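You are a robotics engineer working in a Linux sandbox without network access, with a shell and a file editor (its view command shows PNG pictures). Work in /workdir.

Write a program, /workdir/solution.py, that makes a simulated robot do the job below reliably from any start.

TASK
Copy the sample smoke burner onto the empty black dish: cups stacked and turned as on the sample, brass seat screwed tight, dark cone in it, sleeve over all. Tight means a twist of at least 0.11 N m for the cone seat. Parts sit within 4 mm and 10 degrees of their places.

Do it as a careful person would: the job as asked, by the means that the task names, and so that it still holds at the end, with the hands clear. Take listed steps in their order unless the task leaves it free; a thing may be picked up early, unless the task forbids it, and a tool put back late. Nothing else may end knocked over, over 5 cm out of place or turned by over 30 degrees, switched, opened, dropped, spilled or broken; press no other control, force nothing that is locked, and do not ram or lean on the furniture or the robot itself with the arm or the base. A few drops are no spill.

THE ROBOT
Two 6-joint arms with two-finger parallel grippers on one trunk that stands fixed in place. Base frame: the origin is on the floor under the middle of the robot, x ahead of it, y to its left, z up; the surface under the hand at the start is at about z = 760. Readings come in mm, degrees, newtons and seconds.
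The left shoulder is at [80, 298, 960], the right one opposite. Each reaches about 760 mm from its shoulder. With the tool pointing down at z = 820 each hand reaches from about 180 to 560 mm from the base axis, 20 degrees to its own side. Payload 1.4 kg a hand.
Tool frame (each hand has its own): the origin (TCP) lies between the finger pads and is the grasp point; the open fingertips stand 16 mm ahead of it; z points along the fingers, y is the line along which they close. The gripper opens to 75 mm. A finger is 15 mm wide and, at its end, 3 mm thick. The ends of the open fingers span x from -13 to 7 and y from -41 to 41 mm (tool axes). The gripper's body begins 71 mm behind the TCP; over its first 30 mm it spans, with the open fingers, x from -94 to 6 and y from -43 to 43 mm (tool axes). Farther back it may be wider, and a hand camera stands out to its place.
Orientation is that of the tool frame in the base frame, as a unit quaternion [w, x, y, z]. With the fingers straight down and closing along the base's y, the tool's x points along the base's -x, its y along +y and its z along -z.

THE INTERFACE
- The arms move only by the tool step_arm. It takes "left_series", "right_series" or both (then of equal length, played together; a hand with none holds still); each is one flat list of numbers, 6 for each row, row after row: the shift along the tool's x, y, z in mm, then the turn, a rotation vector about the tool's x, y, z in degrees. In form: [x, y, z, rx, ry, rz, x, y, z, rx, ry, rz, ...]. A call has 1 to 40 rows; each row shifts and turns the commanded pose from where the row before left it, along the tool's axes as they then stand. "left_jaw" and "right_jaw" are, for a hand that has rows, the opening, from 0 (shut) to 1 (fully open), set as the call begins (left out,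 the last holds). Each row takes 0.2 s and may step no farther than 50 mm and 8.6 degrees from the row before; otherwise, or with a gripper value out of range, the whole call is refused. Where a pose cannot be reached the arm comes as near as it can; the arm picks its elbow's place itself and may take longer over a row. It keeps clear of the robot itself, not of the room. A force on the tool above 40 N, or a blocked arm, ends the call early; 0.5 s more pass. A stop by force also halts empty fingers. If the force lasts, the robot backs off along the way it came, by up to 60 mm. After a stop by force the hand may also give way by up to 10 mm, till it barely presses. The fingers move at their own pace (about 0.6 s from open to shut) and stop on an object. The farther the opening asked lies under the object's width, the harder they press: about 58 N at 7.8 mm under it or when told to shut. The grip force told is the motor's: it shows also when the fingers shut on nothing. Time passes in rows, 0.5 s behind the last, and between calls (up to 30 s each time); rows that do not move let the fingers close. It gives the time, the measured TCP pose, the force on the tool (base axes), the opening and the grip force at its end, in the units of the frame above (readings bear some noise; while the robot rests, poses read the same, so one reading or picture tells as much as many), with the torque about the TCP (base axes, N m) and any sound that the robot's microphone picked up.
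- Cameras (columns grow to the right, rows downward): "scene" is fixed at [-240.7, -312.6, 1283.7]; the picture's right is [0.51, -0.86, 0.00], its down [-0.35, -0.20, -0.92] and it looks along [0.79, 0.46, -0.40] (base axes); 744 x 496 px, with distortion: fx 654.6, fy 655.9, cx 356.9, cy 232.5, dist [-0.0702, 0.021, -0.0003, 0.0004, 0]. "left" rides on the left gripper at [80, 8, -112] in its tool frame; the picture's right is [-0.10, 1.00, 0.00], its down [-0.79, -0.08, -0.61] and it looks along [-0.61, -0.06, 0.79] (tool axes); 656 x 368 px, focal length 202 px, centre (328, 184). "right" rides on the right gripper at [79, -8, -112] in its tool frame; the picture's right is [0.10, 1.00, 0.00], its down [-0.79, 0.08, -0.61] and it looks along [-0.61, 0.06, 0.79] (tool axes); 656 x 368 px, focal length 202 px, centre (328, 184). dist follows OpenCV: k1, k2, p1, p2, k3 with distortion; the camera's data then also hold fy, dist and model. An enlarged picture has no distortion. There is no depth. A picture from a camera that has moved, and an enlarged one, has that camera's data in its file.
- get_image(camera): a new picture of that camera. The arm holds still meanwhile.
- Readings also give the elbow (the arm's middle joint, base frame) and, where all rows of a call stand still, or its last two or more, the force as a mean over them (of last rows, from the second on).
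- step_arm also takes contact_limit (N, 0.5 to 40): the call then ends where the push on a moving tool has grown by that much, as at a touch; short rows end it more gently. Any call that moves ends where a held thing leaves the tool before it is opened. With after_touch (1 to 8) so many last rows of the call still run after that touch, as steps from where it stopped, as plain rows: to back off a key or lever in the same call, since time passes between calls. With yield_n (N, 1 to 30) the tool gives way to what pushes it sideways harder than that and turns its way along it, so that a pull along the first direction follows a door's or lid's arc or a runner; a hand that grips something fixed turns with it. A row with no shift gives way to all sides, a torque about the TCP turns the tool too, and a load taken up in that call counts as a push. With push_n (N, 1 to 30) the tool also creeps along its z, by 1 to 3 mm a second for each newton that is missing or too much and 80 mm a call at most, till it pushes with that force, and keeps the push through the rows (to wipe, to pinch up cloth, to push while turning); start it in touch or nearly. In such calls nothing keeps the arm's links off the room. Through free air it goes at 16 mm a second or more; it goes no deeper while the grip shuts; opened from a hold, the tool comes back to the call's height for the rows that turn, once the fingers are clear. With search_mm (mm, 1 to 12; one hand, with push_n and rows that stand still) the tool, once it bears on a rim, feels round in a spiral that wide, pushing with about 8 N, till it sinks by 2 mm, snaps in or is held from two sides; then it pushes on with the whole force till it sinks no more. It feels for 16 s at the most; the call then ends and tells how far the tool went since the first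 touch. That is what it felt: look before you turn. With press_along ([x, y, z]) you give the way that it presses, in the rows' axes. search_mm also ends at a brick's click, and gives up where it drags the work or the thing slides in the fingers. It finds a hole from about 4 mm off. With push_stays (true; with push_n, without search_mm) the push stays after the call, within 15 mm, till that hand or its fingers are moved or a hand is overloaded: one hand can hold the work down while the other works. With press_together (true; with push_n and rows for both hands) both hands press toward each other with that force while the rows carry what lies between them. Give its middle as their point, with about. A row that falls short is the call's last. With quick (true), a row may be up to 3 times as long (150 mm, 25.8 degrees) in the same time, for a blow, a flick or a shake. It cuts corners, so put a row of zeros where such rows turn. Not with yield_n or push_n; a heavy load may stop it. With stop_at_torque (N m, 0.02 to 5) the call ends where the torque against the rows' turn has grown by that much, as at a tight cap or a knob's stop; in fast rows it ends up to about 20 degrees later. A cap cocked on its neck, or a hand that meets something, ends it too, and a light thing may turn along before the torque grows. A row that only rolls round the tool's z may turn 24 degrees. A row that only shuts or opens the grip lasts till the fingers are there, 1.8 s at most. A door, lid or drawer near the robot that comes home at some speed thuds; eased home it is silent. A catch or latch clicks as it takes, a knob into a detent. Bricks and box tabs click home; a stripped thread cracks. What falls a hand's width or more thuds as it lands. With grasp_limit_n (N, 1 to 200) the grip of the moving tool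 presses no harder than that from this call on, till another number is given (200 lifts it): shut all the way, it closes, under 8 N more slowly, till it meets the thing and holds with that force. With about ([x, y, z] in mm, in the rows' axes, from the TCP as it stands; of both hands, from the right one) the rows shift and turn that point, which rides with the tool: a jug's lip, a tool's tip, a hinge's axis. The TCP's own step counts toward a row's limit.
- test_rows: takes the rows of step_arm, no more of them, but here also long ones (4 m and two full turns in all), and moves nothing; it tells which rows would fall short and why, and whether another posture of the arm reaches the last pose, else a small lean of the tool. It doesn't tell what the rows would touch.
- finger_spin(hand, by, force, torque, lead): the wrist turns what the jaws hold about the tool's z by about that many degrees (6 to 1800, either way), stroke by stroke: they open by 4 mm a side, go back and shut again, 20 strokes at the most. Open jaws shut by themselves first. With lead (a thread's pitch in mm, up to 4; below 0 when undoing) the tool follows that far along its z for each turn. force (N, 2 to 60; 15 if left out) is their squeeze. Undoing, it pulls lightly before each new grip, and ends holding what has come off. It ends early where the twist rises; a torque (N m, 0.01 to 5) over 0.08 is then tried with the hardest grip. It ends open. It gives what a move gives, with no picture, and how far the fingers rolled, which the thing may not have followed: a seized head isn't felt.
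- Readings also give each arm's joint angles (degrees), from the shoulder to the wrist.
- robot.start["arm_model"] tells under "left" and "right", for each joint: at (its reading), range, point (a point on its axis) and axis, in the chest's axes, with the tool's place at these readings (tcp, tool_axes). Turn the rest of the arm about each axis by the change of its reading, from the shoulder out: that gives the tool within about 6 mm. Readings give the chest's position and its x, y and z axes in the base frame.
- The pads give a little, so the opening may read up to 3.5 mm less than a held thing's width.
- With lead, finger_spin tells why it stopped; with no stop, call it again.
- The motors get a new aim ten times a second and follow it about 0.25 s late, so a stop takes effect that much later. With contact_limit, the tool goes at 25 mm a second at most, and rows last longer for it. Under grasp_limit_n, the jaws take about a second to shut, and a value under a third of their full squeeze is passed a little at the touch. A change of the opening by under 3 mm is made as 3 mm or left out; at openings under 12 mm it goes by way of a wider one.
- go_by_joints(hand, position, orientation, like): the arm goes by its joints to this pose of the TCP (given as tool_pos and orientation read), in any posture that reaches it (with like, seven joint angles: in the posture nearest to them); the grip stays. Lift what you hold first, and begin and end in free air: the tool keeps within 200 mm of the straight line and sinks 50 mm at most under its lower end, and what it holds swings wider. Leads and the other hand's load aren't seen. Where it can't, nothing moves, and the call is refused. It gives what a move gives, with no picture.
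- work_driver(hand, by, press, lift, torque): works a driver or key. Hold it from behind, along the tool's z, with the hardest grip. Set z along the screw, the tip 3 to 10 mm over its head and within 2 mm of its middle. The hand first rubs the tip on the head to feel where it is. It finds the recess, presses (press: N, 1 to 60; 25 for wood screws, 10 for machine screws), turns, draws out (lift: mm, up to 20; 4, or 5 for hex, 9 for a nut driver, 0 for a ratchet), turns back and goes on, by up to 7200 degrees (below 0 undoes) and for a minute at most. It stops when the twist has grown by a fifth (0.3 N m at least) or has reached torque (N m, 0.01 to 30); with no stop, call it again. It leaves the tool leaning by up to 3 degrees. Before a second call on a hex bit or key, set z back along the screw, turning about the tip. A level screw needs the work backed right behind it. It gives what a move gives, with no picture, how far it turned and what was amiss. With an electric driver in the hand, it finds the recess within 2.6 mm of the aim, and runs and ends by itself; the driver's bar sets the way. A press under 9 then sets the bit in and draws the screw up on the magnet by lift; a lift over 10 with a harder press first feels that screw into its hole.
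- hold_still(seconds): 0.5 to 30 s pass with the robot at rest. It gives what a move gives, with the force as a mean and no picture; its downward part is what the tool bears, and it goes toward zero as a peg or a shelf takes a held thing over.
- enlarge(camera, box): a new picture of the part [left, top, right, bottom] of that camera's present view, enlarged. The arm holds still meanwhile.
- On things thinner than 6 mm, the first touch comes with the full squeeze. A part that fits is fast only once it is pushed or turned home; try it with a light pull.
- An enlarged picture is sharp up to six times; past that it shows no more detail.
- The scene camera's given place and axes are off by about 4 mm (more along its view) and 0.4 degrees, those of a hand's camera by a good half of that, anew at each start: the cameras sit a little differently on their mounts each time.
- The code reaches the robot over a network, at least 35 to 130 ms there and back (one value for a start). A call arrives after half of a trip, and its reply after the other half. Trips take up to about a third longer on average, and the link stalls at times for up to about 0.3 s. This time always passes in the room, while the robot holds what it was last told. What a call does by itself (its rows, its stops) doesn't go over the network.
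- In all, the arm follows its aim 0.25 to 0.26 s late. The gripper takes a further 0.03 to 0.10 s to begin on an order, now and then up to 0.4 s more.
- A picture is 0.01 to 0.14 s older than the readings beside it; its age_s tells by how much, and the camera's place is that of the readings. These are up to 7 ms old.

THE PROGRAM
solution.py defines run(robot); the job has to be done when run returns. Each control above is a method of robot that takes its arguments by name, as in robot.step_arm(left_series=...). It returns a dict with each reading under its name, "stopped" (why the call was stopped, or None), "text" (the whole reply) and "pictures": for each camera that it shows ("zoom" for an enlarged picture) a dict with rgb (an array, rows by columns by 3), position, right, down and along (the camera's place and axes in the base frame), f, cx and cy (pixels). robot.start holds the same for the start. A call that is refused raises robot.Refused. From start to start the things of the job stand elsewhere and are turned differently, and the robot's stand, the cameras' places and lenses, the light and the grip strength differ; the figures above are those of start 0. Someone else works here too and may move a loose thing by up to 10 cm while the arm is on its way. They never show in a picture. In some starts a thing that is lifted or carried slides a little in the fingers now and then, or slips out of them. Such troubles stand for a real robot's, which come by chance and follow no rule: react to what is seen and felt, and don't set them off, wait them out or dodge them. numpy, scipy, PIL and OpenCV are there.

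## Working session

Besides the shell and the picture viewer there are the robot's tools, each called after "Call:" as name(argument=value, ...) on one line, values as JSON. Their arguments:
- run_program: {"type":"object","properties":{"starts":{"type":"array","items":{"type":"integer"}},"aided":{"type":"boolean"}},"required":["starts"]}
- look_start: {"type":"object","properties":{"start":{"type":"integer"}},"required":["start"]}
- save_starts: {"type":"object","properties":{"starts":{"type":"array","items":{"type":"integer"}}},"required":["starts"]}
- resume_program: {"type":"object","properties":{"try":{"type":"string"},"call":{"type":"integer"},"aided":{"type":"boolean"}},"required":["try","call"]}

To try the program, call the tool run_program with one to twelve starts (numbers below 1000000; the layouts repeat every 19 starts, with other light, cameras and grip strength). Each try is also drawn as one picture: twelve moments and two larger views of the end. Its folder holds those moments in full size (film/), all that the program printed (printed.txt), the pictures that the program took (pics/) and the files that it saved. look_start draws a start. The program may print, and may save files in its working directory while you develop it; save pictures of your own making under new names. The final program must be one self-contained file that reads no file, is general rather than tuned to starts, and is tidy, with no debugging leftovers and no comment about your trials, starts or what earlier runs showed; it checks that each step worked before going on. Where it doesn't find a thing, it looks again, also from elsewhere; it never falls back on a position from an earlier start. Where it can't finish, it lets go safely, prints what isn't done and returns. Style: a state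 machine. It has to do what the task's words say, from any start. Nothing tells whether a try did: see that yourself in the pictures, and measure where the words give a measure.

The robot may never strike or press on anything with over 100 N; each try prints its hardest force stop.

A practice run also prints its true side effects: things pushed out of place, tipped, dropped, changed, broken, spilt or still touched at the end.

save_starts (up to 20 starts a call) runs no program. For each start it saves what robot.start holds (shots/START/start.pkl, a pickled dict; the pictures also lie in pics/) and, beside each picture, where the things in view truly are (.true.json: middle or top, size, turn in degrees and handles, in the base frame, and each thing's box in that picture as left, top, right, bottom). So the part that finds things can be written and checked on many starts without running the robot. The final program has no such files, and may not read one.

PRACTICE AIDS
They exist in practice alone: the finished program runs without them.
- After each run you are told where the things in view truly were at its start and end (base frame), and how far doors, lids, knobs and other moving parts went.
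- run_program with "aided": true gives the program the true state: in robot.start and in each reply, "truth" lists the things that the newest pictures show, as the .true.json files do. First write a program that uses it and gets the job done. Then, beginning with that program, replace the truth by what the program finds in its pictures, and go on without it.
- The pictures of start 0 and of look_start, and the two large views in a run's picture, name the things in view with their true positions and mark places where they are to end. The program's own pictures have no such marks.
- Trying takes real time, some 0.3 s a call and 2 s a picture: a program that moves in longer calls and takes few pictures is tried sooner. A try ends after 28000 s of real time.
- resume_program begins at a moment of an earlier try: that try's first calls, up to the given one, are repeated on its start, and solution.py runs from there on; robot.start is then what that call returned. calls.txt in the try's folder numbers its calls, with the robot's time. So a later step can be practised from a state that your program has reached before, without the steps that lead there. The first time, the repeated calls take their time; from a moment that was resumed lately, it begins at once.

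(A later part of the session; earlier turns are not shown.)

```bash
cd /workdir && cat p4_bench.py p5_plan.py
```

```text
# ---------------------------------------------------------------------------------------------------
# The bench: where the things are, how to see them, and how to get about between them
# ---------------------------------------------------------------------------------------------------

BULKY = ("dish", "sample", "sleeve")
THINGS = (*BULKY, *LEAVES, "seat", "cone")
SEARCH_AREA = ((170, -470), (650, 430))
STAND_FRONT, STAND_TOP = 160.0, 860.0
ROBOT_BODY = [(STAND_FRONT + 15 - 1e5, 0, 1e5, STAND_TOP + 2), (0, 0, 35, 1500), (60, 300, 55, 1000), (60, -300, 55, 1000)]
BACK_ROW, BACK_ROW_TOP = 78.0, 835.0  # whatever stands this far behind the dish's middle is kept clear of
STOCK_ROW = 110.0                     # and from this far behind it on stand other cones
LOOKOUTS = [(280, 90, -10, 10), (330, 50, 30, 18), (310, 240, -45, 12), (280, 290, 5, 2)]  # x, y, yaw, tilt
LOOKOUT_HEIGHT = 990.0
DETAIL = {"seat": 3.0, "cone": 4.0}  # pixels per mm; finer pictures show only the knurl and the grain
ALL_ROUND = np.arange(0.0, 360.0, 5.0)


def hull_points(name, pose, margin):
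    rings = [ring(radius + margin, z, 12, x) for x, radius, z0, z1 in solids(name) for z in (z0, z1 + margin)]
    return carry(pose, np.concatenate(rings)[:, 0])


def cylinders(name, pose, margin):
    return [(pose @ shift(x), radius + margin, z0, z1) for x, radius, z0, z1 in solids(name)]


def behind_stand(cameras, point):
    """From which of the cameras the robot's own stand hides a small thing at the point."""
    x, _, z = point
    share = (x - 12 - STAND_FRONT) / np.maximum(x - 12 - cameras[..., 0, 3], 1e-3)
    return (share < 1) & (z + share * (cameras[..., 2, 3] - z) < STAND_TOP + 5)


class NoWay(Setback):
    """No way to a pose keeps clear of the things and of the other arm."""


@dataclass
class Sighting:
    """A thing's pose in a hand's camera; its place gets better as the arm's errors become known."""
    arm: Arm
    reading: np.ndarray
    pose: np.ndarray

    def place(self):
        return self.arm.true_pose(self.reading) @ self.arm.mount @ self.pose


class Bench:
    def __init__(self, robot):
        self.robot = robot
        self.arms = [Arm(robot, hand) for hand in HANDS]
        self.calibration = Calibration(self.arms)
        self.standing = {}  # sightings of the things that stand on the table
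        self.built = {}     # poses, in the dish's frame, of the parts that are on it
        self.lost = {}      # where things that are missing were last
        self.shifts = Counter()
        self.back_row = []
        self.home = None    # the dish's pose when its heading was read, unless it has been moved since

    def other(self, arm):
        return self.arms[1 - self.arms.index(arm)]

    def place(self, name):
        if name in self.built:
            return self.place("dish") @ self.built[name]
        return upright(self.standing[name].place())

    def places(self):
        return {name: self.place(name) for name in (*self.standing, *(self.built if "dish" in self.standing else ()))}

    def missing(self):
        known = {*self.standing, *self.built, *(arm.load for arm in self.arms)}
        return [name for name in THINGS if name not in known]

    def lose(self, name, pose):
        self.standing.pop(name, None)
        self.built.pop(name, None)
        self.lost[name] = pose
        self.note_moved(name)

    def note_moved(self, name):
        self.shifts[name] += 1
        if name == "dish":
            self.home = None

    def obstacles(self, but=()):
        things = [(*pose[:2, 3], radius, pose[2, 3] + top) for name, place in self.places().items() if name not in but
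                  for pose, radius, _, top in cylinders(name, place, 0)]
        if "sample" in self.standing:
            plinth = np.concatenate([np.c_[CORNERS * (PLINTH_HALF - inset), 4 * [0]] for inset in (10, 30)])
            things += [(x, y, radius, z) for (x, y, z), radius in zip(carry(self.place("sample"), plinth), 4 * [13] + 4 * [31])]
        unseen = [(*pose[:2, 3], 160, TABLE + 175) for name, pose in self.lost.items()
                  if name in BULKY and name in self.missing()]
        return things + unseen + self.back_row + ROBOT_BODY

    # Seeing

    def blockers(self, arm, name):
        """What may hide the thing from the hand's camera, in that camera's frame."""
        back, blockers = inv(arm.camera), []
        for other, place in self.places().items():
            if other == "dish" and name in LEAVES:
                blockers.append((back @ place, 6.0, 0, POST_TOP))
            elif other not in (name, *BULKY):
                blockers += cylinders(other, back @ place, 0.5)
        for holder in self.arms:
            if holder.load not in (None, name, "sleeve"):
                blockers += cylinders(holder.load, back @ holder.load_pose, 1.5)
        return blockers

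    def measure(self, arm, name, guess, spread, turns=(0,), rolls=(0,), post=False, least=0.58):
        """Fits the thing's outline near the guess. Returns the fit and its picture, or twice None."""
        if arm.sees(hull_points(name, guess, 0)).mean() < 0.3:
            return None, None
        near = [other for other in [self.other(arm)] if norm((other.pose - guess)[:3, 3]) < 230]
        pictures = [arm.view(hull_points(name, guess, 2.5 * spread[0]), near)]
        if post:
            pictures.append(arm.view(carry(guess, [[0, 0, POST_TOP - 50], [0, 0, POST_TOP + 30]])))
        seen = inv(arm.camera) @ guess
        if name in DETAIL:
            pictures = [pictures[0].shrunk(DETAIL[name] * seen[2, 3] / pictures[0].focal)]
        guesses = [spin(Z, roll) @ seen @ spin(Z, turn) for roll in rolls for turn in turns]
        if name == "sleeve":
            guesses += [seen @ shift(*1.3 * spread[0] * corner) for corner in CORNERS]
        hops = 60 * (name in BULKY and name not in (self.other(arm).load, *self.built))
        fit = fit_outline(pictures, OUTLINES[name], guesses, spread, self.blockers(arm, name), hops)
        coloured = name in BULKY or colour_match(pictures[0], name, fit.pose)[0] > (0.05 if fit.support > 0.8 else 0.25)
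        return (fit, pictures[0]) if coloured and fit.support > least else (None, None)

    def sight(self, arm, name, guess=None, slack=4.0, post=False):
        """Looks for a thing standing on the table, at a guessed place or else where it last was."""
        fresh, count = guess is not None, self.calibration.count(arm)
        before = self.place(name) if name in self.standing else self.lost.get(name, guess)
        guess = shift(*(guess if fresh else before)[:2, 3], foot_height(name)) @ spin(Z, heading(before))
        doubt = 4.0 if count == 0 else 1.8 if count < 4 else 0.8
        slack, square = max(slack, 3.5 * doubt), (post and self.home is None) or (fresh and name in LEAVES)
        spread = [slack, slack, (1.5 if name in DETAIL else 4) * doubt, doubt, doubt, 15 if square else 2]
        fit, picture = self.measure(arm, name, guess, spread, (0, 30, -30) if square else (0,),
                                    (0,) if count else (0, -4, 4), post, 0.58 if count else 0.7)
        if fit is None:
            return False
        found = arm.camera @ fit.pose
        if abs(found[2, 3] - guess[2, 3]) > 9 * doubt or lean(found) > 4 + 2 * doubt:
            return False
        turn = wrap(heading(guess) - heading(found))
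        if name in LEAVES:
            direction, lead = peak_direction(ALL_ROUND, leaf_matches(picture, name, fit.pose, ALL_ROUND))
            if lead > 0.3 and abs(wrap(direction, 90)) < 25:
                turn = direction
            elif fresh:
                return False
        fit.pose = fit.pose @ spin(Z, 90 * round(turn / 90))
        same_eye = name not in self.standing or self.standing[name].arm is arm
        if doubt < 1 and norm((found - before)[:2, 3]) > (9 if same_eye else 18):
            self.note_moved(name)
        self.standing[name] = Sighting(arm, arm.reading, fit.pose)
        if fit.support > 0.7 and name not in ("sample", *DETAIL):
            self.calibration.add(arm, fit, f"{name} {self.shifts[name]}", TABLE)
        return True

    def put(self, arm, name, pose):
        """Notes that a thing has been moved to the pose."""
        self.standing[name] = Sighting(arm, arm.reading, inv(arm.camera) @ pose)
        self.shifts[name] += 1

    def confirm(self, arm, name, slack=4.0, post=False):
        """Sights a thing anew. If it is no longer there, it has to be searched for."""
        if not (self.sight(arm, name, slack=slack, post=post) or self.sight(arm, name, slack=12.0, post=post)):
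            self.lose(name, self.place(name))
            raise Setback(f"the {name} is not where it was")

    def locate_seat(self, arm):
        """Takes the place of the dish, and the seat's height, from the sight of the seat on the post."""
        spread = [4, 4, 1.5, 0.8, 0.8, 0.1]
        fit, _ = self.measure(arm, "seat", self.place("seat"), spread)
        if fit is None:
            self.confirm(arm, "dish", 8.0)
            fit, _ = self.measure(arm, "seat", self.place("seat"), spread)
        if fit is not None:
            found, dish = arm.camera @ fit.pose, self.place("dish")
            dish[:2, 3] = found[:2, 3]
            self.put(arm, "dish", dish)
            self.built["seat"] = shift(z=found[2, 3] - dish[2, 3])
        return fit is not None

    def read_leaves(self, arm):
        """Takes the dish's heading from the leaves of the cups on it. Tells whether they were clear to see."""
        dish, cups = self.place("dish"), [name for name in self.built if name in LEAVES]
        picture = arm.view(carry(dish, np.concatenate([ring(52, z, 12)[:, 0] for z in (BOSS_TOP, STACK_TOP)])))
        seen = inv(arm.camera) @ dish
        column = [(seen, HUB_RADIUS + 1, 0, BOSS_TOP + len(cups) * HUB_HEIGHT)]
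        matches = [leaf_matches(picture, name, seen @ self.built[name], ALL_ROUND, column) for name in cups]
        turn, lead = peak_direction(ALL_ROUND, np.mean(matches, 0))
        if lead > 0.25:
            self.standing["dish"].pose = self.standing["dish"].pose @ spin(Z, turn)
        return lead > 0.25

    def inspect(self, arm, name):
        """The pose of a part on the dish, or None if it or the dish is not seen."""
        if not self.sight(arm, "dish"):
            return None
        if name == "cone":
            return self.cross_bearings(arm, self.place(name), 6.0)
        fit, picture = self.measure(arm, name, self.place(name), [3, 3, 3, 3, 3, 3])
        if fit is None:
            return None
        turn, lead = 0, 0
        if name in LEAVES:
            turn, lead = peak_direction(ALL_ROUND, leaf_matches(picture, name, fit.pose, ALL_ROUND))
        return arm.camera @ fit.pose @ spin(Z, 90 * round(turn / 90) * (lead > 0.4))

    def cross_bearings(self, arm, guess, doubt):
        """The cone's pose over the seat. One camera tells its distance badly, so the other helps if it sees both."""
        seat, rim, waist = self.place("seat"), [[0, 0, SEAT_HEIGHT]], [[0, 0, 4]]
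        weights, offsets, found = [], [], None
        for eye in (arm, self.other(arm)):
            if norm((eye.camera - seat)[:3, 3]) > 380:
                continue
            base, _ = self.measure(eye, "seat", seat, [4, 4, 2, 0.8, 0.8, 0.1])
            error = np.zeros(3) if base is None else (eye.camera @ base.pose - seat)[:3, 3]
            cone, _ = self.measure(eye, "cone", shift(*error) @ guess, [2.5, 2.5, 2.5, doubt, doubt, 0.1])
            if base is not None and cone is not None:
                cone, base = eye.camera @ cone.pose, eye.camera @ base.pose
                along = (cone - eye.camera)[:3, 3] / norm((cone - eye.camera)[:3, 3])
                across = np.cross(along, [0, 0, 1]) / norm(along[:2])
                rows = np.array([across / 0.3, np.cross(along, across) / (0.4 if eye is arm else 1.2), along / 3])
                weights.append(rows)
                offsets.append(rows @ (carry(cone, waist) - carry(base, rim))[0])
                found = cone if found is None else found
        if found is None:
            return None
        offset = np.linalg.lstsq(np.concatenate(weights), np.concatenate(offsets), rcond=None)[0]
        return shift(*(carry(seat, rim) + offset - carry(found, waist))[0]) @ found

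    def candidates(self, picture, camera, name):
        """Poses at which a picture may show the thing, without those that other things take up or hide."""
        places, poses = self.places(), []
        for score, x, y in scan(picture, camera, name, SEARCH_AREA):
            pose = shift(x, y, foot_height(name))
            room = solids(name)[0][1]
            taken = any(norm(place[:2, 3] - [x, y]) < 0.9 * (room + solids(other)[0][1])
                        for other, place in places.items() if other != name)
            behind = "sample" in places and name != "sample" and concealed(
                carry(inv(camera) @ pose, [[0, 0, 15]]), [(inv(camera) @ places["sample"], 45, 0, 140)])[0]
            stock = "dish" in places and name not in BULKY and x > places["dish"][0, 3] + STOCK_ROW
            if score > 0.1 and not (taken or behind or stock):
                poses.append(pose)
        return poses

    def search(self, arm, names, points=None):
        """Searches the hand's present view, or the part of it around the points."""
        picture, reading = arm.view(points), arm.reading
        for name in names:
            for pose in self.candidates(picture, arm.true_pose(reading) @ arm.mount, name)[:3]:
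                if self.sight(arm, name, pose):
                    break

    def check_load(self, arm):
        """Measures how the held thing sits in the fingers. If it has not slid, fainter edges will do."""
        for spread, least in ([3, 3, 3, 4, 4, 4], 0.58), ([7, 7, 7, 12, 12, 8], 0.58), ([0.2, 0.2, 0.2, 1, 1, 1], 0.42):
            fit, _ = self.measure(arm, arm.load, arm.pose @ arm.held, spread, least=least)
            if fit is not None:
                arm.held = arm.mount @ fit.pose
                return True
        return False

    # Getting about

    def route(self, arm, goal):
        """A way up, across and down to the goal that is as low as the things on the table allow."""
        start, obstacles, other = arm.true_pose(arm.aim), self.obstacles(), self.other(arm)
        other = other.spheres(other.pose, load=other.cargo)

        def raised(pose):
            return [pose, *arm.attainable(shift(z=[25, 55, 90, 130, 170, 210]) @ pose)]

        def room(way):
            return min(arm.clearance(way, obstacles, load=arm.cargo).min(), arm.distance(way[::2], other).min() - 15)

        middle = np.radians(arm.azimuth((start + goal)[:3, 3] / 2))
        vias = [tool_pose([*arm.base[:2] + out * np.array([np.cos(middle), np.sin(middle)]), 1000],
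                          np.degrees(middle), 12) for out in (330, 250)]
        ends = sorted(itertools.product(raised(start), raised(goal)), key=lambda pair: pair[0][2, 3] + pair[1][2, 3])
        best = (-np.inf, None)
        for via, (a, b) in itertools.product([[], vias[:1], vias[1:]], ends):
            across = np.concatenate([arm.sweep(to, start=at) for at, to in zip([a, *via], [*via, b])])
            if arm.margin(across).min() < min(1, arm.margin(start)):
                continue
            clear = room(across)
            if clear > best[0]:
                up, down = arm.attainable(arm.straight(a, start=start)), arm.attainable(arm.straight(goal, start=b))
                best = (clear, np.concatenate([up, across, down]))
            if clear > 18:
                break
        if best[0] < 4:
            raise NoWay(f"the {arm.hand} arm has no clear way")
        return best[1]

    def travel(self, arm, goal, **options):
        step = to_step(inv(arm.true_pose(arm.aim)) @ goal)
        if norm(step[:3]) > 12 or norm(step[3:]) > 4:
            arm.follow(self.route(arm, goal), still=1, **options)
        elif options:
            arm.drive([], still=3, **options)

    def park(self, arm):
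        """Takes the hand out of the way, unless it carries the sleeve."""
        if arm.load != "sleeve":
            self.travel(arm, tool_pose([270, 380 * arm.side, 1000], 10 * arm.side, 10))

    def lookouts(self, arm):
        """Goes to one place after another from which the hand's camera overlooks the table."""
        self.park(self.other(arm))
        for x, y, yaw, tilt in LOOKOUTS:
            pose = tool_pose([x, y * arm.side, LOOKOUT_HEIGHT], yaw * arm.side, tilt)
            if arm.margin(pose) > 1 and arm.load != "sleeve":
                with suppress(NoWay):
                    self.travel(arm, pose)
                    yield pose

    def viewpoint(self, arm, point, distance, turn=0.0, tilt=15.0, others_way=None):
        """A pose from which the camera sees the point clear of the fingers, as near as may be to the one asked."""
        turns, tilts, far = (a.ravel() for a in np.meshgrid(range(-75, 76, 15), range(0, 41, 10), [1, 1.2, 1.45]))
        poses = tool_pose(np.zeros(3), arm.azimuth(point) + turns, tilts)
        ahead = distance * far[:, None] * np.array([0, -0.24, 0.97])
        poses[:, :3, 3] = point - carry(poses @ arm.mount, ahead[:, None])[:, 0]
        cost = np.abs(turns - turn) + 1.5 * np.abs(tilts - tilt) + 100 * far
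        usable = (arm.margin(poses) > 4) & (arm.clearance(poses, self.obstacles(), load=arm.cargo) > 25)
        usable &= ~behind_stand(poses @ arm.mount, point)
        other = self.other(arm)
        avoid = other.spheres(other.pose if others_way is None else others_way, load=other.cargo)
        return next((poses[index] for index in cost.argsort() if usable[index] and poses[index, 1, 3] * arm.side > -200
                     and arm.distance(poses[index], avoid) > 40), None)

    def go_look(self, point, distance, turn=0.0, tilt=15.0, preferred=None):
        """Brings a hand's camera to a view of the point, and returns that arm."""
        for arm in sorted(self.arms, key=lambda arm: (arm is not preferred, norm((arm.base - point)[:2]))):
            if arm.load != "sleeve":
                self.park(self.other(arm))
                pose = self.viewpoint(arm, point, distance, turn, tilt)
                if pose is not None:
                    self.travel(arm, pose)
                    return arm
        raise Setback("no hand can get a view of the place")

    def scene_hints(self, names):
        """Points at which the fixed camera seems to show the things."""
        shot = self.robot.get_image(camera="scene")["pictures"]["scene"]
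        picture, camera = Picture.of(shot), camera_pose(shot)
        return [(name, pose[:3, 3]) for name in names for pose in self.candidates(picture, camera, name)[:2]]


# ---------------------------------------------------------------------------------------------------
# Choosing grips
# ---------------------------------------------------------------------------------------------------

YAWS = np.arange(0.0, 360.0, 10.0)


@dataclass(frozen=True)
class Handling:
    width: float     # between the pads
    opening: float
    force: float
    height: float    # of the pads above the thing's foot
    hover: float     # how far above the grip the fingers are still clear of the thing
    entry: float     # how far above the table its foot passes on the way to its place
    tilts: tuple = (0, 12, 20, 28, 36, 43)


HANDLING = {"seat": Handling(28.5, 44, 30, 13, 14, POST_TOP + 5),
            "cone": Handling(11, 30, 8, 17, 22, STACK_TOP + SEAT_HEIGHT + 5),
            "sleeve": Handling(5, 26, 58, SLEEVE_HEIGHT - 22, 38, STACK_TOP + SEAT_FLOOR + CONE_HEIGHT + 12,
                               (20, 28, 36, 44, 52)),
            **{name: Handling(21.5, 36, 25, 20.5, 14, POST_TOP + 5) for name in LEAVES}}


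def grip(height, yaw, tilt):
    """The tool's pose, in a thing's frame, with the pads on the thing's axis."""
    return spin(Z, yaw) @ shift(z=height) @ tool_pose(np.zeros(3), 0, tilt) @ shift(z=-PAD)


def grips(name):
    """The ways to hold a thing (kinds by yaws), and how much each is liked."""
    handling = HANDLING[name]
    tilts = np.array(handling.tilts, float)[:, None]
    if name == "sleeve":
        pinches = [spin(Z, YAWS) @ shift(9, side * (SLEEVE_RADIUS - SLEEVE_WALL)) @ grip(handling.height, 0, tilts)
                   for side in (1, -1)]
        return np.concatenate(pinches), np.tile(-0.4 * (tilts - 20), (2, len(YAWS)))
    beside_leaf = (np.abs(wrap(YAWS, 180)) < 25) * (name in LEAVES)
    return grip(handling.height - 3.5 * beside_leaf, YAWS, tilts), 3.0 * beside_leaf - 0.3 * np.abs(tilts - 20)


def worth(value, least, enough):
    return np.minimum(value, enough) - (100 + 5 * (least - value)) * (value < least)


def through_stroke(merits, turn):
    """For each yaw, the least merit on a clockwise stroke that starts there."""
    return np.min([np.roll(merits, steps, -1) for steps in range(int(turn / YAWS[1]) + 1)], 0)


class Planner:
    """Rates tool poses by the room that they leave the joints and the hand; below 0 they cannot be used."""

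    def __init__(self, bench):
        self.bench = bench
        self.least_room = 4.0

    def merits(self, arm, name, poses, rise, but, load=None):
        way = np.array([shift(z=share * rise) @ poses for share in (0, 0.5, 1)])
        joints = arm.joints_for(way)
        room = arm.clearance(way, self.bench.obstacles((name, *but)), HANDLING[name].opening + 6, load).min(0)
        spots = poses[..., :2, 3]
        awkward = (100 * (spots[..., 1] * arm.side < -240) + 0.03 * np.abs(joints[0, ..., 5])
                   + 0.01 * norm(spots - arm.base[:2], axis=-1))
        return 25 + worth(joint_margin(joints).min(0), 3, 15) + worth(room, self.least_room, 18) - awkward

    def taking(self, arm, name, place):
        poses, liking = grips(name)
        rise = HANDLING[name].entry if name == "sleeve" else HANDLING[name].hover + 30
        blind = behind_stand(place @ poses @ arm.mount, place[:3, 3])
        return self.merits(arm, name, place @ poses, rise, ()) + liking - 6 * blind

    def putting(self, arm, name, poses, target):
        rise = HANDLING[name].entry + 12 - target[2, 3]
        merits = self.merits(arm, name, self.bench.place("dish") @ target @ poses, rise, ("dish", *self.bench.built))
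        return through_stroke(merits, 60) if name == "seat" else merits

    def direct(self, name, places, target):
        """For each place, the best (merit, arm, grip) with which one hand takes the thing from there to the target."""
        poses, best = grips(name)[0], [(-np.inf, None, None)] * len(places)
        for arm in self.bench.arms:
            putting = self.putting(arm, name, poses, target)
            putting = putting if name in LEAVES else putting.max(-1, keepdims=True)
            for index, place in enumerate(places):
                taking = self.taking(arm, name, place)
                merits = 0.8 * np.minimum(taking, putting) + 0.2 * np.maximum(taking, putting)
                if merits.max() > best[index][0]:
                    best[index] = (merits.max(), arm, poses.reshape(-1, 4, 4)[merits.argmax()])
        return best

    def choose_grip(self, name, target):
        """A grip that reaches the target if there is one, else one with which the thing can be set down elsewhere."""
        place = self.bench.place(name)
        merit, arm, pose = self.direct(name, [place], target)[0]
        if merit < 0:
            merits = np.array([self.taking(arm, name, place) for arm in self.bench.arms])
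            hand, *index = np.unravel_index(merits.argmax(), merits.shape)
            merit, arm, pose = merits.max(), self.bench.arms[hand], grips(name)[0][tuple(index)]
        return (arm, pose) if merit > 0 else (None, None)

    def choose_turn(self, arm, target):
        """The target, turned to suit the hand if the held thing is round, or None if the hand cannot get there."""
        turns = spin(Z, [0.0] if arm.load in LEAVES else YAWS)
        merits = self.putting(arm, arm.load, turns @ inv(arm.held), target)
        return target @ turns[merits.argmax()] if merits.max() > 0 else None

    def choose_spot(self, arm, target):
        """A free place on the table for the held thing, from which it can best be taken to the target."""
        name, (x, y) = arm.load, self.bench.place("dish")[:2, 3]
        nearest = -100 if name == "sleeve" else -130
        spots = [(x + dx, y + dy) for dx in range(nearest, -20, 35) for dy in range(-210, 211, 35)]
        spots += [tuple(self.bench.lost[name][:2, 3])] * (name in self.bench.lost)
        places = shift(*np.transpose(spots), TABLE)[:, None] @ spin(Z, YAWS[::2])
        merits = self.merits(arm, name, places @ inv(arm.held), 40, (), arm.cargo)
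        usable = np.argwhere(merits > 0)
        if name not in LEAVES:
            usable = [(spot, turn) for spot, turn in usable if turn == merits[spot].argmax()]
        usable = sorted(map(tuple, usable), key=lambda index: -merits[index])[:120]
        if not usable:
            raise Setback(f"there is no free place for the {name}")
        onward = self.direct(name, [places[index] for index in usable], target)
        return places[max(zip(usable, onward), key=lambda pair: merits[pair[0]] + pair[1][0])[0]]

    def room_to_turn(self, arm):
        """How far the hand can turn the held seat clockwise from where it is."""
        turns = np.arange(0.0, 151.0, 10.0)
        seat = upright(arm.load_pose)
        usable = self.merits(arm, "seat", seat @ spin(Z, -turns) @ inv(seat) @ arm.pose, 10, ("dish", *self.bench.built)) > 0
        return max(40.0, turns[np.cumprod(usable).sum() - 1] * usable[0])

    def choose_stroke(self):
        """The arm, tilt, starting yaw and turn of the best stroke for screwing the seat."""
        seat, poses = shift(*self.bench.place("seat")[:3, 3]), grips("seat")
        options = []
        for arm in self.bench.arms:
            merits = self.merits(arm, "seat", seat @ poses[0], 20, ("dish", *self.bench.built)) + poses[1]
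            for turn in (40, 60, 80, 100, 120):
                least = through_stroke(merits, turn)
                kind, yaw = np.unravel_index(least.argmax(), least.shape)
                options.append((least.max() + 0.25 * turn, arm, HANDLING["seat"].tilts[kind], YAWS[yaw], turn))
        merit, *stroke = max(options, key=lambda option: option[0])
        if merit < 30:
            raise Setback("no hand has room to turn the seat")
        return stroke
```

```bash
cd /workdir && sed -n 160,300p p6_job.py
```

```text
            column = [(seen, HUB_RADIUS + 1, 0, STACK_TOP), (seen, SEAT_RADIUS + 1, STACK_TOP, SLEEVE_HEIGHT)]
            matches += [[leaf_matches(picture, name, seen @ shift(z=BOSS_TOP + level * HUB_HEIGHT), ALL_ROUND, column)
                         for name in names] for level in levels]
            (second, _), (best, order) = sorted((matches[levels, order].max(-1).sum() / views, order)
                                                for order in itertools.permutations(levels))[-2:]
            headings, leads = np.transpose([peak_direction(ALL_ROUND, row / views) for row in matches[levels, order]])
            square = np.degrees(np.angle(np.exp(4j * np.radians(headings)).sum())) / 4
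            clear = min(best - second, 2 * leads.min()) * np.sqrt(views) > 0.5
            if views > 2 and clear and np.abs(wrap(headings - square, 90)).max() < 20:
                self.design = [(names[index], square + 90 * round((leaf - square) / 90))
                               for index, leaf in zip(order, headings)]
                bench.put(arm, "sample", sample @ spin(Z, square))
                return self.take_stock
        raise Setback("cannot make out the sample's cups")

    def read_dish(self):
        """Reads how the dish is turned: from its square post, or from the leaves once it bears cups."""
        bench, headings = self.bench, []
        for turn, preferred in zip((0, 0, 35, -35, -20, 20), itertools.cycle(bench.arms)):
            arm = bench.go_look(bench.place("dish")[:3, 3] + [0, 0, 55], 230, turn, 25, preferred)
            bench.confirm(arm, "dish", 6.0, post=not bench.built)
            if bench.built and not bench.read_leaves(arm):
                continue
            dish = bench.place("dish")
            if any(abs(wrap(heading(dish) - earlier)) < 4 for earlier in headings):
                bench.home = dish
                return self.take_stock
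            headings.append(heading(dish))
        raise Setback("cannot make out how the dish is turned")

    # Taking a part and bringing it over

    def fetch(self):
        bench, name = self.bench, self.parts_left()[0]
        handling, planned = HANDLING[name], bench.place(name)
        arm, hold = self.planner.choose_grip(name, self.target(name))
        if arm is None:
            return self.look_closer
        blind = behind_stand(shift(z=handling.hover) @ planned @ hold @ arm.mount, planned[:3, 3])
        if blind:
            bench.confirm(bench.go_look(planned[:3, 3], 230, 0, 0, arm), name)
        bench.park(bench.other(arm))
        bench.travel(arm, shift(z=handling.hover + 30) @ planned @ hold, opening=handling.opening + 6)
        if not blind:
            bench.confirm(arm, name)
        moved = to_step(inv(planned) @ bench.place(name))
        if norm(moved[:2]) > 12 or abs(moved[5]) > 15:
            raise Setback(f"the {name} has been moved")
        arm.reach(shift(z=handling.hover) @ bench.place(name) @ hold, 1.5, 10, opening=handling.opening)
        if name != "sleeve" and not blind:
            bench.confirm(arm, name, 3.0)
        self.grasp(arm, name, bench.place(name), hold)
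        arm.rise(25)
        self.mind_load(arm)
        return self.deliver

    def look_closer(self):
        """The next part stands too tight for the usual margins, so it and its neighbours are measured anew."""
        bench, name = self.bench, self.parts_left()[0]
        arm = bench.go_look(bench.place(name)[:3, 3], 300, 0, 0)
        for other in {"dish", "sleeve"} & set(bench.standing):
            bench.sight(arm, other)
        bench.confirm(arm, name)
        self.planner.least_room = 1.0
        if self.planner.choose_grip(name, self.target(name))[0] is None:
            raise Setback(f"no hand can get at the {name}")
        return self.fetch

    def grasp(self, arm, name, place, hold):
        handling = HANDLING[name]
        arm.reach(place @ hold, 1.5 if name == "sleeve" else 0.9, 5)
        arm.shut(handling.force)
        if abs(arm.gap - handling.width) > 3.5:
            self.let_go(arm, handling.opening)
            raise Setback(f"the fingers missed the {name}")
        self.bench.lose(name, place)
        arm.take(name, place)
        arm.press(-SLEEVE_WEIGHT * (name == "sleeve"))

    @staticmethod
    def holds(arm):
        return arm.gap > 0.4 * HANDLING[arm.load].width

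    def mind_load(self, arm):
        """Makes sure that the part is still held, and measures how. The sleeve is too near for the hand's camera."""
        if not self.holds(arm):
            raise Setback(f"the {arm.load} is no longer in the fingers")
        if arm.load != "sleeve" and not self.bench.check_load(arm) and not self.unsure:
            self.unsure = True
            raise Setback(f"cannot see how the {arm.load} is held")

    def deliver(self):
        name = self.holder.load
        self.goal = self.planner.choose_turn(self.holder, self.target(name))
        if self.goal is None:
            return self.set_aside
        return {"seat": self.start_seat, "cone": self.set_cone, "sleeve": self.lower_sleeve}.get(name, self.stack_cup)

    def set_aside(self):
        """Sets the held part down where, and turned so that, a new grip can bring it to its place."""
        bench, arm = self.bench, self.holder
        name = arm.load
        spot = self.planner.choose_spot(arm, self.target(name))
        bench.park(bench.other(arm))
        bench.travel(arm, shift(z=25) @ spot @ inv(arm.held))
        self.mind_load(arm)
        arm.reach(shift(z=8) @ spot @ inv(arm.held), 1.5, 5)
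        arm.press(0.0)
        arm.lower(TABLE - 1, spot[:2, 3])
        bench.put(arm, name, shift(*arm.load_pose[:2, 3], TABLE) @ spin(Z, heading(arm.load_pose)))
        self.let_go(arm, HANDLING[name].opening, HANDLING[name].hover + 30)
        return self.take_stock

    def let_go(self, arm, opening, height=30.0):
        arm.open(opening)
        arm.load, self.unsure = None, False
        arm.rise(height)

    def above(self, arm, height):
        """The tool's pose with the held part over its place, at a height above the dish's foot."""
        return self.bench.place("dish") @ shift(z=height - self.goal[2, 3]) @ self.goal @ inv(arm.held)

    def miss(self, arm, height):
        """The step by which the held part is off that pose."""
        return to_step(inv(self.above(arm, height) @ arm.held) @ arm.load_pose)

    def hover(self, arm, locate):
        """Brings the held part just over its place, judging both in the same pictures."""
        bench, entry = self.bench, HANDLING[arm.load].entry
        bench.travel(arm, self.above(arm, entry + 12))
        for attempt in range(8):
            self.mind_load(arm)
            locate()
            if bench.home is None:
                raise Setback("the dish has been moved")
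            miss = self.miss(arm, entry)
            if max(norm(miss[:2]) / 2, miss[2] / 7, norm(miss[3:5]), abs(miss[5]) / 1.5) < 1 + 0.15 * attempt:
                return
            arm.reach(self.above(arm, entry + 2), 1.3, 4)
        raise Setback(f"the {arm.load} does not come to rest over its place")
```

```bash
cd /workdir && cat p3_arm.py
```

```text
# ---------------------------------------------------------------------------------------------------
# The arms
# ---------------------------------------------------------------------------------------------------

HANDS = ("left", "right")
FULL_GAP = 75.0
PAD = 10.0  # the part of the pads that grips lies this far ahead of the TCP
STIFFNESS = np.array([80, 80, 80, 10, 10, 10])  # of the joints, in N m per radian
PICTURE_SIZE = np.array([656, 368])
ERROR_SPREAD = np.array([0.8, 0.8, 1.0, 3, 2, 2.5, 1, 0.6, 0.7, 15, 6, 6, 0.7, 1.0])  # of an arm's model of errors


class Setback(Exception):
    """A step did not work; the job looks at how things stand and goes on from there."""


def joint_errors(joints, model):
    """What the joints' readings miss: six offsets, and the sag of the three joints that bear the weight."""
    q = np.radians(joints)
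    fore = np.sin(q[..., 1] + q[..., 2] - np.arctan2(FOREARM[1], FOREARM[0]))
    loads = [0.5 * (np.sin(q[..., 1]) + fore) - 0.7, fore - 0.9, -np.sin(q[..., 1:4].sum(-1)) + 0.3]
    return model[:6] + np.stack([0 * fore, *(k * load for k, load in zip(model[6:9], loads)), 0 * fore, 0 * fore], -1)


def footing(base, model):
    """How an arm's foot is shifted and tilted from where it is said to be."""
    return shift(*base) @ from_step(np.r_[model[9:], 0]) @ shift(*-base)


def body_spheres(gap):
    """Spheres (x, y, z, radius) that cover the gripper and its camera, in the tool's frame."""
    finger = np.array([[3, 2, 12, 4], [-4, 2, 12, 4], [1, 2, 3, 6], [-10, 2, 3, 6], [-1, 4, -12, 8], [-22, 3, -11, 7],
                       [-3, 9, -30, 11], [-22, 9, -30, 11], [-41, 6, -29, 9], [-7, 16, -52, 15], [-33, 16, -52, 15],
                       [-60, 14, -52, 14], [-83, 14, -60, 12]]) + [0, gap / 2, 0, 0]
    body = [[x, y, -84, 21] for x in (-13, -44, -75) for y in (-26, 0, 26)]
    motor = [[-44, 0, -118, 35], [-44, 0, -148, 35], [-44, 0, -178, 38], [-80, 0, -110, 20]]
    camera = [[x, 0, -124, 12] for x in (5, 25, 45, 65)] + [[87, 0, -121, 26]]
    return np.concatenate([finger, finger * [1, -1, 1, 1], body, motor, camera])


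def load_spheres(name):
    """Spheres that cover a carried thing, in its own frame."""
    if name == "sleeve":
        return np.array([[*piece[0], 10] for z in (8, 40, 70, 100, 130) for radius, count in ((50, 24), (30, 9), (10, 3))
                         for piece in ring(radius, z, count)])
    spheres = []
    for x, radius, z0, z1 in solids(name):
        small = min(radius, (z1 - z0) / 2)
        spheres += [[*piece[0], small + 1] for piece in ring(radius - small, (z0 + z1) / 2, 8, x)]
    return np.array(spheres)


def eased(count):
    """Shares of a way that starts and ends gently."""
    share = np.arange(1, count + 1) / count
    return share if count < 3 else 0.35 * share + 0.65 * (1 - np.cos(np.pi * share)) / 2


class Arm:
    """One arm and its camera. Poses are true ones unless they are called readings."""

    def __init__(self, robot, hand):
        self.robot, self.hand = robot, hand
        start = robot.start
        x, y, _ = np.add(start["chest position"], start["arm_model"][hand]["point"][0])
        self.base = np.array([x, y, start["chest position"][2] + start["arm_model"][hand]["point"][1][2]])
        self.side = np.sign(y)
        self.model = 0 * ERROR_SPREAD
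        self.load = self.held = None
        self.note(start)
        self.aim = self.command = self.reading
        self.opening, self.push = self.gap, 0.0
        self.wide = Picture.of(start["pictures"][hand])
        self.told_mount = inv(self.reading) @ camera_pose(start["pictures"][hand])
        self.mount = self.told_mount

    def note(self, reply):
        w, x, y, z = reply[self.hand + "_orientation"]
        self.reading = shift(*reply[self.hand + "_tool_pos"])
        self.reading[:3, :3] = Rotation.from_quat([x, y, z, w]).as_matrix()
        self.gap = reply[self.hand + "_finger_gap"]
        self.force, self.torque = (np.array(reply[self.hand + key]) for key in ("_ft_force", "_torque"))

    def true_pose(self, reading, model=None):
        joints, model = inverse(self.base, reading), self.model if model is None else model
        return footing(self.base, model) @ forward(self.base, joints + joint_errors(joints, model))

    def joints_for(self, pose):
        joints = inverse(self.base, inv(footing(self.base, self.model)) @ pose)
        return joints - joint_errors(joints - joint_errors(joints, self.model), self.model)

    @property
    def pose(self):
        return self.true_pose(self.reading)

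    @property
    def camera(self):
        return self.pose @ self.mount

    @property
    def cargo(self):
        return (self.load, self.held) if self.load else None

    @property
    def load_pose(self):
        return self.pose @ self.held

    @property
    def load_aim(self):
        return (self.true_pose(self.aim) @ self.held)[:3, 3]

    @property
    def twist(self):
        """The torque with which the held thing resists being turned clockwise about the upright."""
        return self.torque[2] + np.cross((self.pose - self.load_pose)[:3, 3] / 1000, self.force)[2]

    @property
    def bearing_down(self):
        """About the force with which the soft joints press down, judged from how far the aim lies below the tool."""
        return (self.reading - self.aim)[2, 3] * 0.4 * (475 / norm(self.pose[:2, 3] - self.base[:2])) ** 2

    def centred(self, pose):
        """A thing's pose in the tool once the fingers have shut on its middle."""
        held = inv(self.pose) @ pose
        held[1, 3] -= (held @ shift(z=15))[1, 3]
        return held

    def take(self, name, pose):
        self.load, self.held = name, inv(self.pose) @ pose if name == "sleeve" else self.centred(pose)

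    def azimuth(self, point):
        return bearing(np.asarray(point) - self.base)

    def spheres(self, poses, gap=None, load=None):
        """Centres and radii of spheres that cover the hand, the forearm and a load (name, pose in the tool)."""
        spheres = body_spheres(self.opening if gap is None else gap)
        if load is not None:
            carried = load_spheres(load[0])
            spheres = np.concatenate([spheres, np.c_[carry(load[1], carried[:, :3]), carried[:, 3]]])
        elbow, wrist, _ = links(self.base, inverse(self.base, poses))
        motor = carry(wrist, [[48, 0, -WRIST_LINK], [74, 0, -WRIST_LINK]])
        forearm = wrist[..., None, :3, 3] + np.linspace(0, 1, 4)[:, None] * (elbow - wrist)[..., None, :3, 3]
        centres = np.concatenate([carry(poses, spheres[:, :3]), motor, forearm], -2)
        return centres.astype(np.float32), np.r_[spheres[:, 3], 2 * [39], 4 * [50]].astype(np.float32)

    def clearance(self, poses, obstacles, gap=None, load=None):
        """How far the hand and a load stay from upright cylinders (x, y, radius, top), and the hand from the table."""
        centres, radii = self.spheres(poses, gap, load)
        least = np.where(np.arange(len(radii)) < len(body_spheres(0)), centres[..., 2] - TABLE + 5, 1e3)
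        for x, y, radius, top in np.asarray(obstacles, np.float32):
            aside = np.hypot(centres[..., 0] - x, centres[..., 1] - y) - radius
            least = np.minimum(least, np.hypot(np.maximum(aside, 0), np.maximum(centres[..., 2] - top, 0)))
        return (least - radii).min(-1)

    def distance(self, poses, other):
        """How far the arm stays from another arm's spheres."""
        centres, radii = self.spheres(poses)
        apart = norm(centres[..., None, :] - other[0].reshape(-1, 3), axis=-1)
        return (apart - radii[:, None] - np.resize(other[1], apart.shape[-1])).min((-1, -2))

    def margin(self, poses):
        return joint_margin(self.joints_for(poses))

    def attainable(self, poses):
        """The poses, or where the joints do not reach them, poses nearby."""
        joints = inverse(self.base, inv(footing(self.base, self.model)) @ poses, JOINT_RANGE[2, 0] + 4)
        errors = joint_errors(joints, self.model)
        joints = np.clip(joints - errors, *(JOINT_RANGE + [2.5, -2.5]).T) + errors
        return footing(self.base, self.model) @ forward(self.base, joints)

    # Moving

    def commands(self, aims, pushes):
        """The aims, changed so that the soft joints push straight down with the given forces, or below 0 lift."""
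        joints, point = inverse(self.base, aims), (self.held if self.load else shift(z=PAD))[:, 3]
        moved = forward(self.base, joints[:, None] + 0.01 * np.eye(6)) - forward(self.base, joints)[:, None]
        levers = (moved @ point)[..., 2] / np.radians(0.01) / 1000
        pushing = forward(self.base, joints - np.degrees(pushes[:, None] * levers / STIFFNESS))
        return np.where(pushes[:, None, None] != 0, pushing, aims)

    def play(self, readings, still=0, opening=None, push=None, **options):
        """Aims at the given readings row by row. Returns why the arm stopped early, if it did."""
        aims = np.array([self.aim, *readings])
        pushes = np.linspace(self.push, self.push if push is None else push, len(aims))
        commands = np.concatenate([[self.command], self.commands(aims, pushes)[1:]])
        aims, pushes, commands = (np.concatenate([part, part[[-1] * still]]) for part in (aims, pushes, commands))
        rows = to_step(inv(commands[:-1]) @ commands[1:]).round(4)
        if opening is not None:
            self.opening = opening
            options[self.hand + "_jaw"] = float(np.clip(opening / FULL_GAP, 0, 1))
        for first in range(0, len(rows), 40):
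            part = rows[first:first + 40]
            reply = self.robot.step_arm(**{self.hand + "_series": part.ravel().tolist()}, **options)
            self.note(reply)
            if reply["stopped"] or any("out of reach" in key for key in reply):
                self.aim, self.command, self.push = self.reading, self.reading, 0.0
                return reply["stopped"] or "out of reach"
            self.aim, self.command, self.push = (rowwise[first + len(part)] for rowwise in (aims, commands, pushes))
        return None

    def readings_for(self, poses):
        return forward(self.base, self.joints_for(np.asarray(poses)))

    def drive(self, readings, **options):
        stop = self.play(readings, **options)
        if stop:
            raise Setback(f"the {self.hand} arm stopped early ({stop})")

    def follow(self, poses, **options):
        """Aims at poses that lie a row apart."""
        self.drive(self.readings_for(poses), **options)

    def straight(self, goal, pace=20.0, start=None):
        """Poses on the straight way to the goal, about pace mm apart at the most."""
        start = self.true_pose(self.aim) if start is None else start
        step = to_step(inv(start) @ goal)
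        rows = max(norm(step[:3]) / pace, norm(step[3:]) / min(7.0, pace))
        return between(start, goal, eased(int(1.4 * rows) + 1))

    def sweep(self, goal, pace=30.0, start=None):
        """Poses on the way to the goal along which the joints turn evenly."""
        a, b = inverse(self.base, self.true_pose(self.aim) if start is None else start), inverse(self.base, goal)
        way = forward(self.base, np.linspace(a, b, 13))
        steps = to_step(inv(way[:-1]) @ way[1:])
        rows = 12 * max(norm(steps[:, :3], axis=1).max() / pace, norm(steps[:, 3:], axis=1).max() / min(7.5, pace / 3))
        return forward(self.base, a + eased(int(1.4 * rows) + 1)[:, None] * (b - a))

    def circle(self, centre, turn, rise=0.0, pace=7.0):
        """Poses that take the aim round an upright axis."""
        shares = eased(int(1.3 * abs(turn) / pace) + 1)
        x, y, _ = centre
        return shift(x, y, rise * shares) @ spin(Z, turn * shares) @ shift(-x, -y) @ self.true_pose(self.aim)

    def rise(self, height, pace=8.0, **options):
        """Moves up, as straight as the joints allow."""
        self.follow(self.attainable(self.straight(shift(z=height) @ self.true_pose(self.aim), pace)), **options)

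    def press(self, force):
        """Pushes down with the force from now on."""
        if force != self.push:
            self.drive([self.aim] * (int(abs(force - self.push) / 1.5) + 1), still=1, push=force)

    def nudge(self, goal, gain=1.0, pace=4.0, **options):
        """Shifts the aim by what the joints still lack of the goal."""
        lack = self.joints_for(goal) - inverse(self.base, self.reading)
        aim = forward(self.base, inverse(self.base, self.aim) + gain * lack)
        step = to_step(inv(self.aim) @ aim)
        rows = int(max(norm(step[:3]) / pace, norm(step[3:]) / 4)) + 1
        self.drive(between(self.aim, aim, eased(rows)), **options)

    def miss(self, goal):
        return to_step(inv(goal) @ self.pose)

    def settle(self, goal, within=1.0, tries=5):
        """Corrects until the soft joints have come to the goal."""
        first = self.aim
        for _ in range(tries):
            miss = self.miss(goal)
            if norm(miss[:3]) < within and norm(miss[3:]) < 0.6 * within:
                break
            if norm((self.aim - first)[:3, 3]) > 22 and norm(miss[:3]) > 4:
                self.drive(between(self.aim, first, eased(5)))
                raise Setback(f"something is in the {self.hand} hand's way")
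            self.nudge(goal, 0.8)

    def lower(self, height, centre=None, stride=12.0, force=4.0):
        """Lowers the load until its foot is at the height or rests, and returns how far it stays above.

        The joints stick and slip, so on the way it is kept from tilting, and it is steered back to the centre, if one
        is given, also while it bears on an edge."""
        first, steered, rests = self.load_pose, np.zeros(6), 0
        for _ in range(60):
            load = self.load_pose
            lack, aside = load[2, 3] - height, np.zeros(2) if centre is None else centre - load[:2, 3]
            tilted = to_step(first @ inv(load))[3:]
            tilted -= tilted.clip(-0.6, 0.6)
            resting = self.bearing_down > (force if lack > 1.2 else 2.0)
            rests = (rests + 1) * resting
            if lack < -1.5 or resting and (lack < 1.2 or rests > 5 or max(norm(aside) / 0.5, norm(tilted) / 0.2) < 1):
                break
            steer = np.clip(steered + 0.6 * np.r_[aside, 0, tilted], -7, 7) - steered
            steered += steer
            steer[2] = 0 if resting else -np.clip(lack + 3, 3, stride) / (3 if norm(aside) > 1.3 else 1)
            move = shift(*self.load_aim) @ from_step(steer) @ shift(*-self.load_aim)
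            self.follow(self.straight(move @ self.true_pose(self.aim), 3), still=1)
        return lack

    def slacken(self, aim, load):
        """Takes the strain off the joints: the aim returns to how it lay when the load was free at the given pose."""
        self.follow(self.straight(shift(*(self.load_pose - load)[:3, 3]) @ self.true_pose(aim), 3), still=1)

    def reach(self, goal, within, pace, **options):
        self.nudge(goal, pace=pace, **options)
        self.settle(goal, within)

    def open(self, gap):
        self.play([], still=2 + int(abs(gap - self.gap) / 25), opening=gap)

    def shut(self, force):
        self.play([], still=1, opening=0.0, grasp_limit_n=force)
        self.play([], still=2)

    # Looking

    def look(self, points=None, zoom=6.0):
        """A picture enlarged on the given points, or the whole view. It also renews the reading."""
        box = None
        if points is not None:
            pixels = self.wide.project(carry(inv(self.camera), points)).clip(0, PICTURE_SIZE)
            size = PICTURE_SIZE * max(1 / zoom, (np.ptp(pixels, axis=0) / PICTURE_SIZE).max())
            corner = ((pixels.min(0) + pixels.max(0) - size) / 2).clip(0, PICTURE_SIZE - size)
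            box = [int(round(value)) for value in (*corner, *(corner + size))]
        if box is None or box[2] - box[0] > 0.9 * PICTURE_SIZE[0]:
            shot = self.robot.get_image(camera=self.hand)["pictures"][self.hand]
        else:
            shot = self.robot.enlarge(camera=self.hand, box=box)["pictures"]["zoom"]
        self.reading = camera_pose(shot) @ inv(self.told_mount)
        return Picture.of(shot)

    def view(self, points=None, others=()):
        """As look, with this gripper and those of the other arms covered."""
        picture = self.look(points)
        for arm in (self, *others):
            for hull in gripper_hulls(arm.gap):
                corners = carry(inv(self.camera) @ arm.pose, hull)
                if arm is self or corners[:, 2].min() > 20:
                    picture.cover(corners)
        return picture

    def tiles(self):
        """Points that mark out overlapping parts of the camera's view."""
        for column, row in itertools.product((0, 0.3, 0.6), (0, 0.32)):
            pixels = (np.array([[0, 0], [0.4, 0.4]]) + [column, row]) * PICTURE_SIZE
            yield carry(self.camera, [300 * self.wide.ray(pixel) for pixel in pixels])

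    def sees(self, points):
        """Which of the points lie in the camera's view, clear of the gripper."""
        picture = Picture(self.wide.rgb, self.wide.focal, self.wide.centre)
        for hull in gripper_hulls(self.gap):
            picture.cover(carry(inv(self.mount), hull))
        return picture.shows(picture.project(carry(inv(self.camera), points)))

    def find_mount(self):
        """Measures, from the outline of the empty fingers, where the camera sits on the hand."""
        outline = finger_outline(self.gap)
        picture = self.look(carry(self.pose, outline[:, 0]), zoom=3.0)
        fit = fit_outline([picture], lambda eye: outline, [inv(self.told_mount)], [2, 2, 2, 0.15, 0.15, 0.15])
        if fit.support > 0.6:
            self.mount = inv(fit.pose)
        return fit.support > 0.6


class Calibration:
    """Finds the arms' joint errors from things that were seen standing upright on the table."""

    def __init__(self, arms):
        self.arms, self.sightings = arms, []

    def count(self, arm):
        return sum(sighting[0] == self.arms.index(arm) for sighting in self.sightings)

    def add(self, arm, fit, landmark, foot):
        """Sightings with the same landmark are of a thing that has not moved in between."""
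        spread = np.sqrt(np.diag(fit.covariance))
        self.sightings.append((self.arms.index(arm), arm.reading, fit.pose, landmark, foot,
                               0.7 + 0.7 * norm(spread[:3]), 0.2 + 1.5 * spread[3:5].max()))
        self.solve()

    def solve(self):
        hands, readings, seen, landmarks, feet, places, leans = (np.array(part) for part in zip(*self.sightings))
        same = (landmarks[:, None] == landmarks) / places ** 2
        same /= same.sum(1, keepdims=True)
        typical = [tool_pose([400, 200 * arm.side, 850], 0, 0) for arm in self.arms]

        def misfits(models):
            things, priors = np.empty_like(seen), []
            for index, (arm, model) in enumerate(zip(self.arms, models.reshape(2, -1))):
                mine = hands == index
                things[mine] = arm.true_pose(readings[mine], model) @ arm.mount @ seen[mine]
                priors += [model / ERROR_SPREAD,
                           (arm.true_pose(typical[index], model) - typical[index])[:3, 3] / [2.5, 4, 3]]
            spots = things[:, :2, 3]
            return np.concatenate([(things[:, :2, 2] / np.radians(leans)[:, None]).ravel(),
                                   ((spots - same @ spots) / places[:, None]).ravel(),
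                                   (things[:, 2, 3] - feet) / places, *priors])

        models = least_squares(misfits, np.concatenate([arm.model for arm in self.arms]), loss="soft_l1",
                               f_scale=1.5, max_nfev=12).x
        for arm, model in zip(self.arms, models.reshape(2, -1)):
            arm.model = model
```

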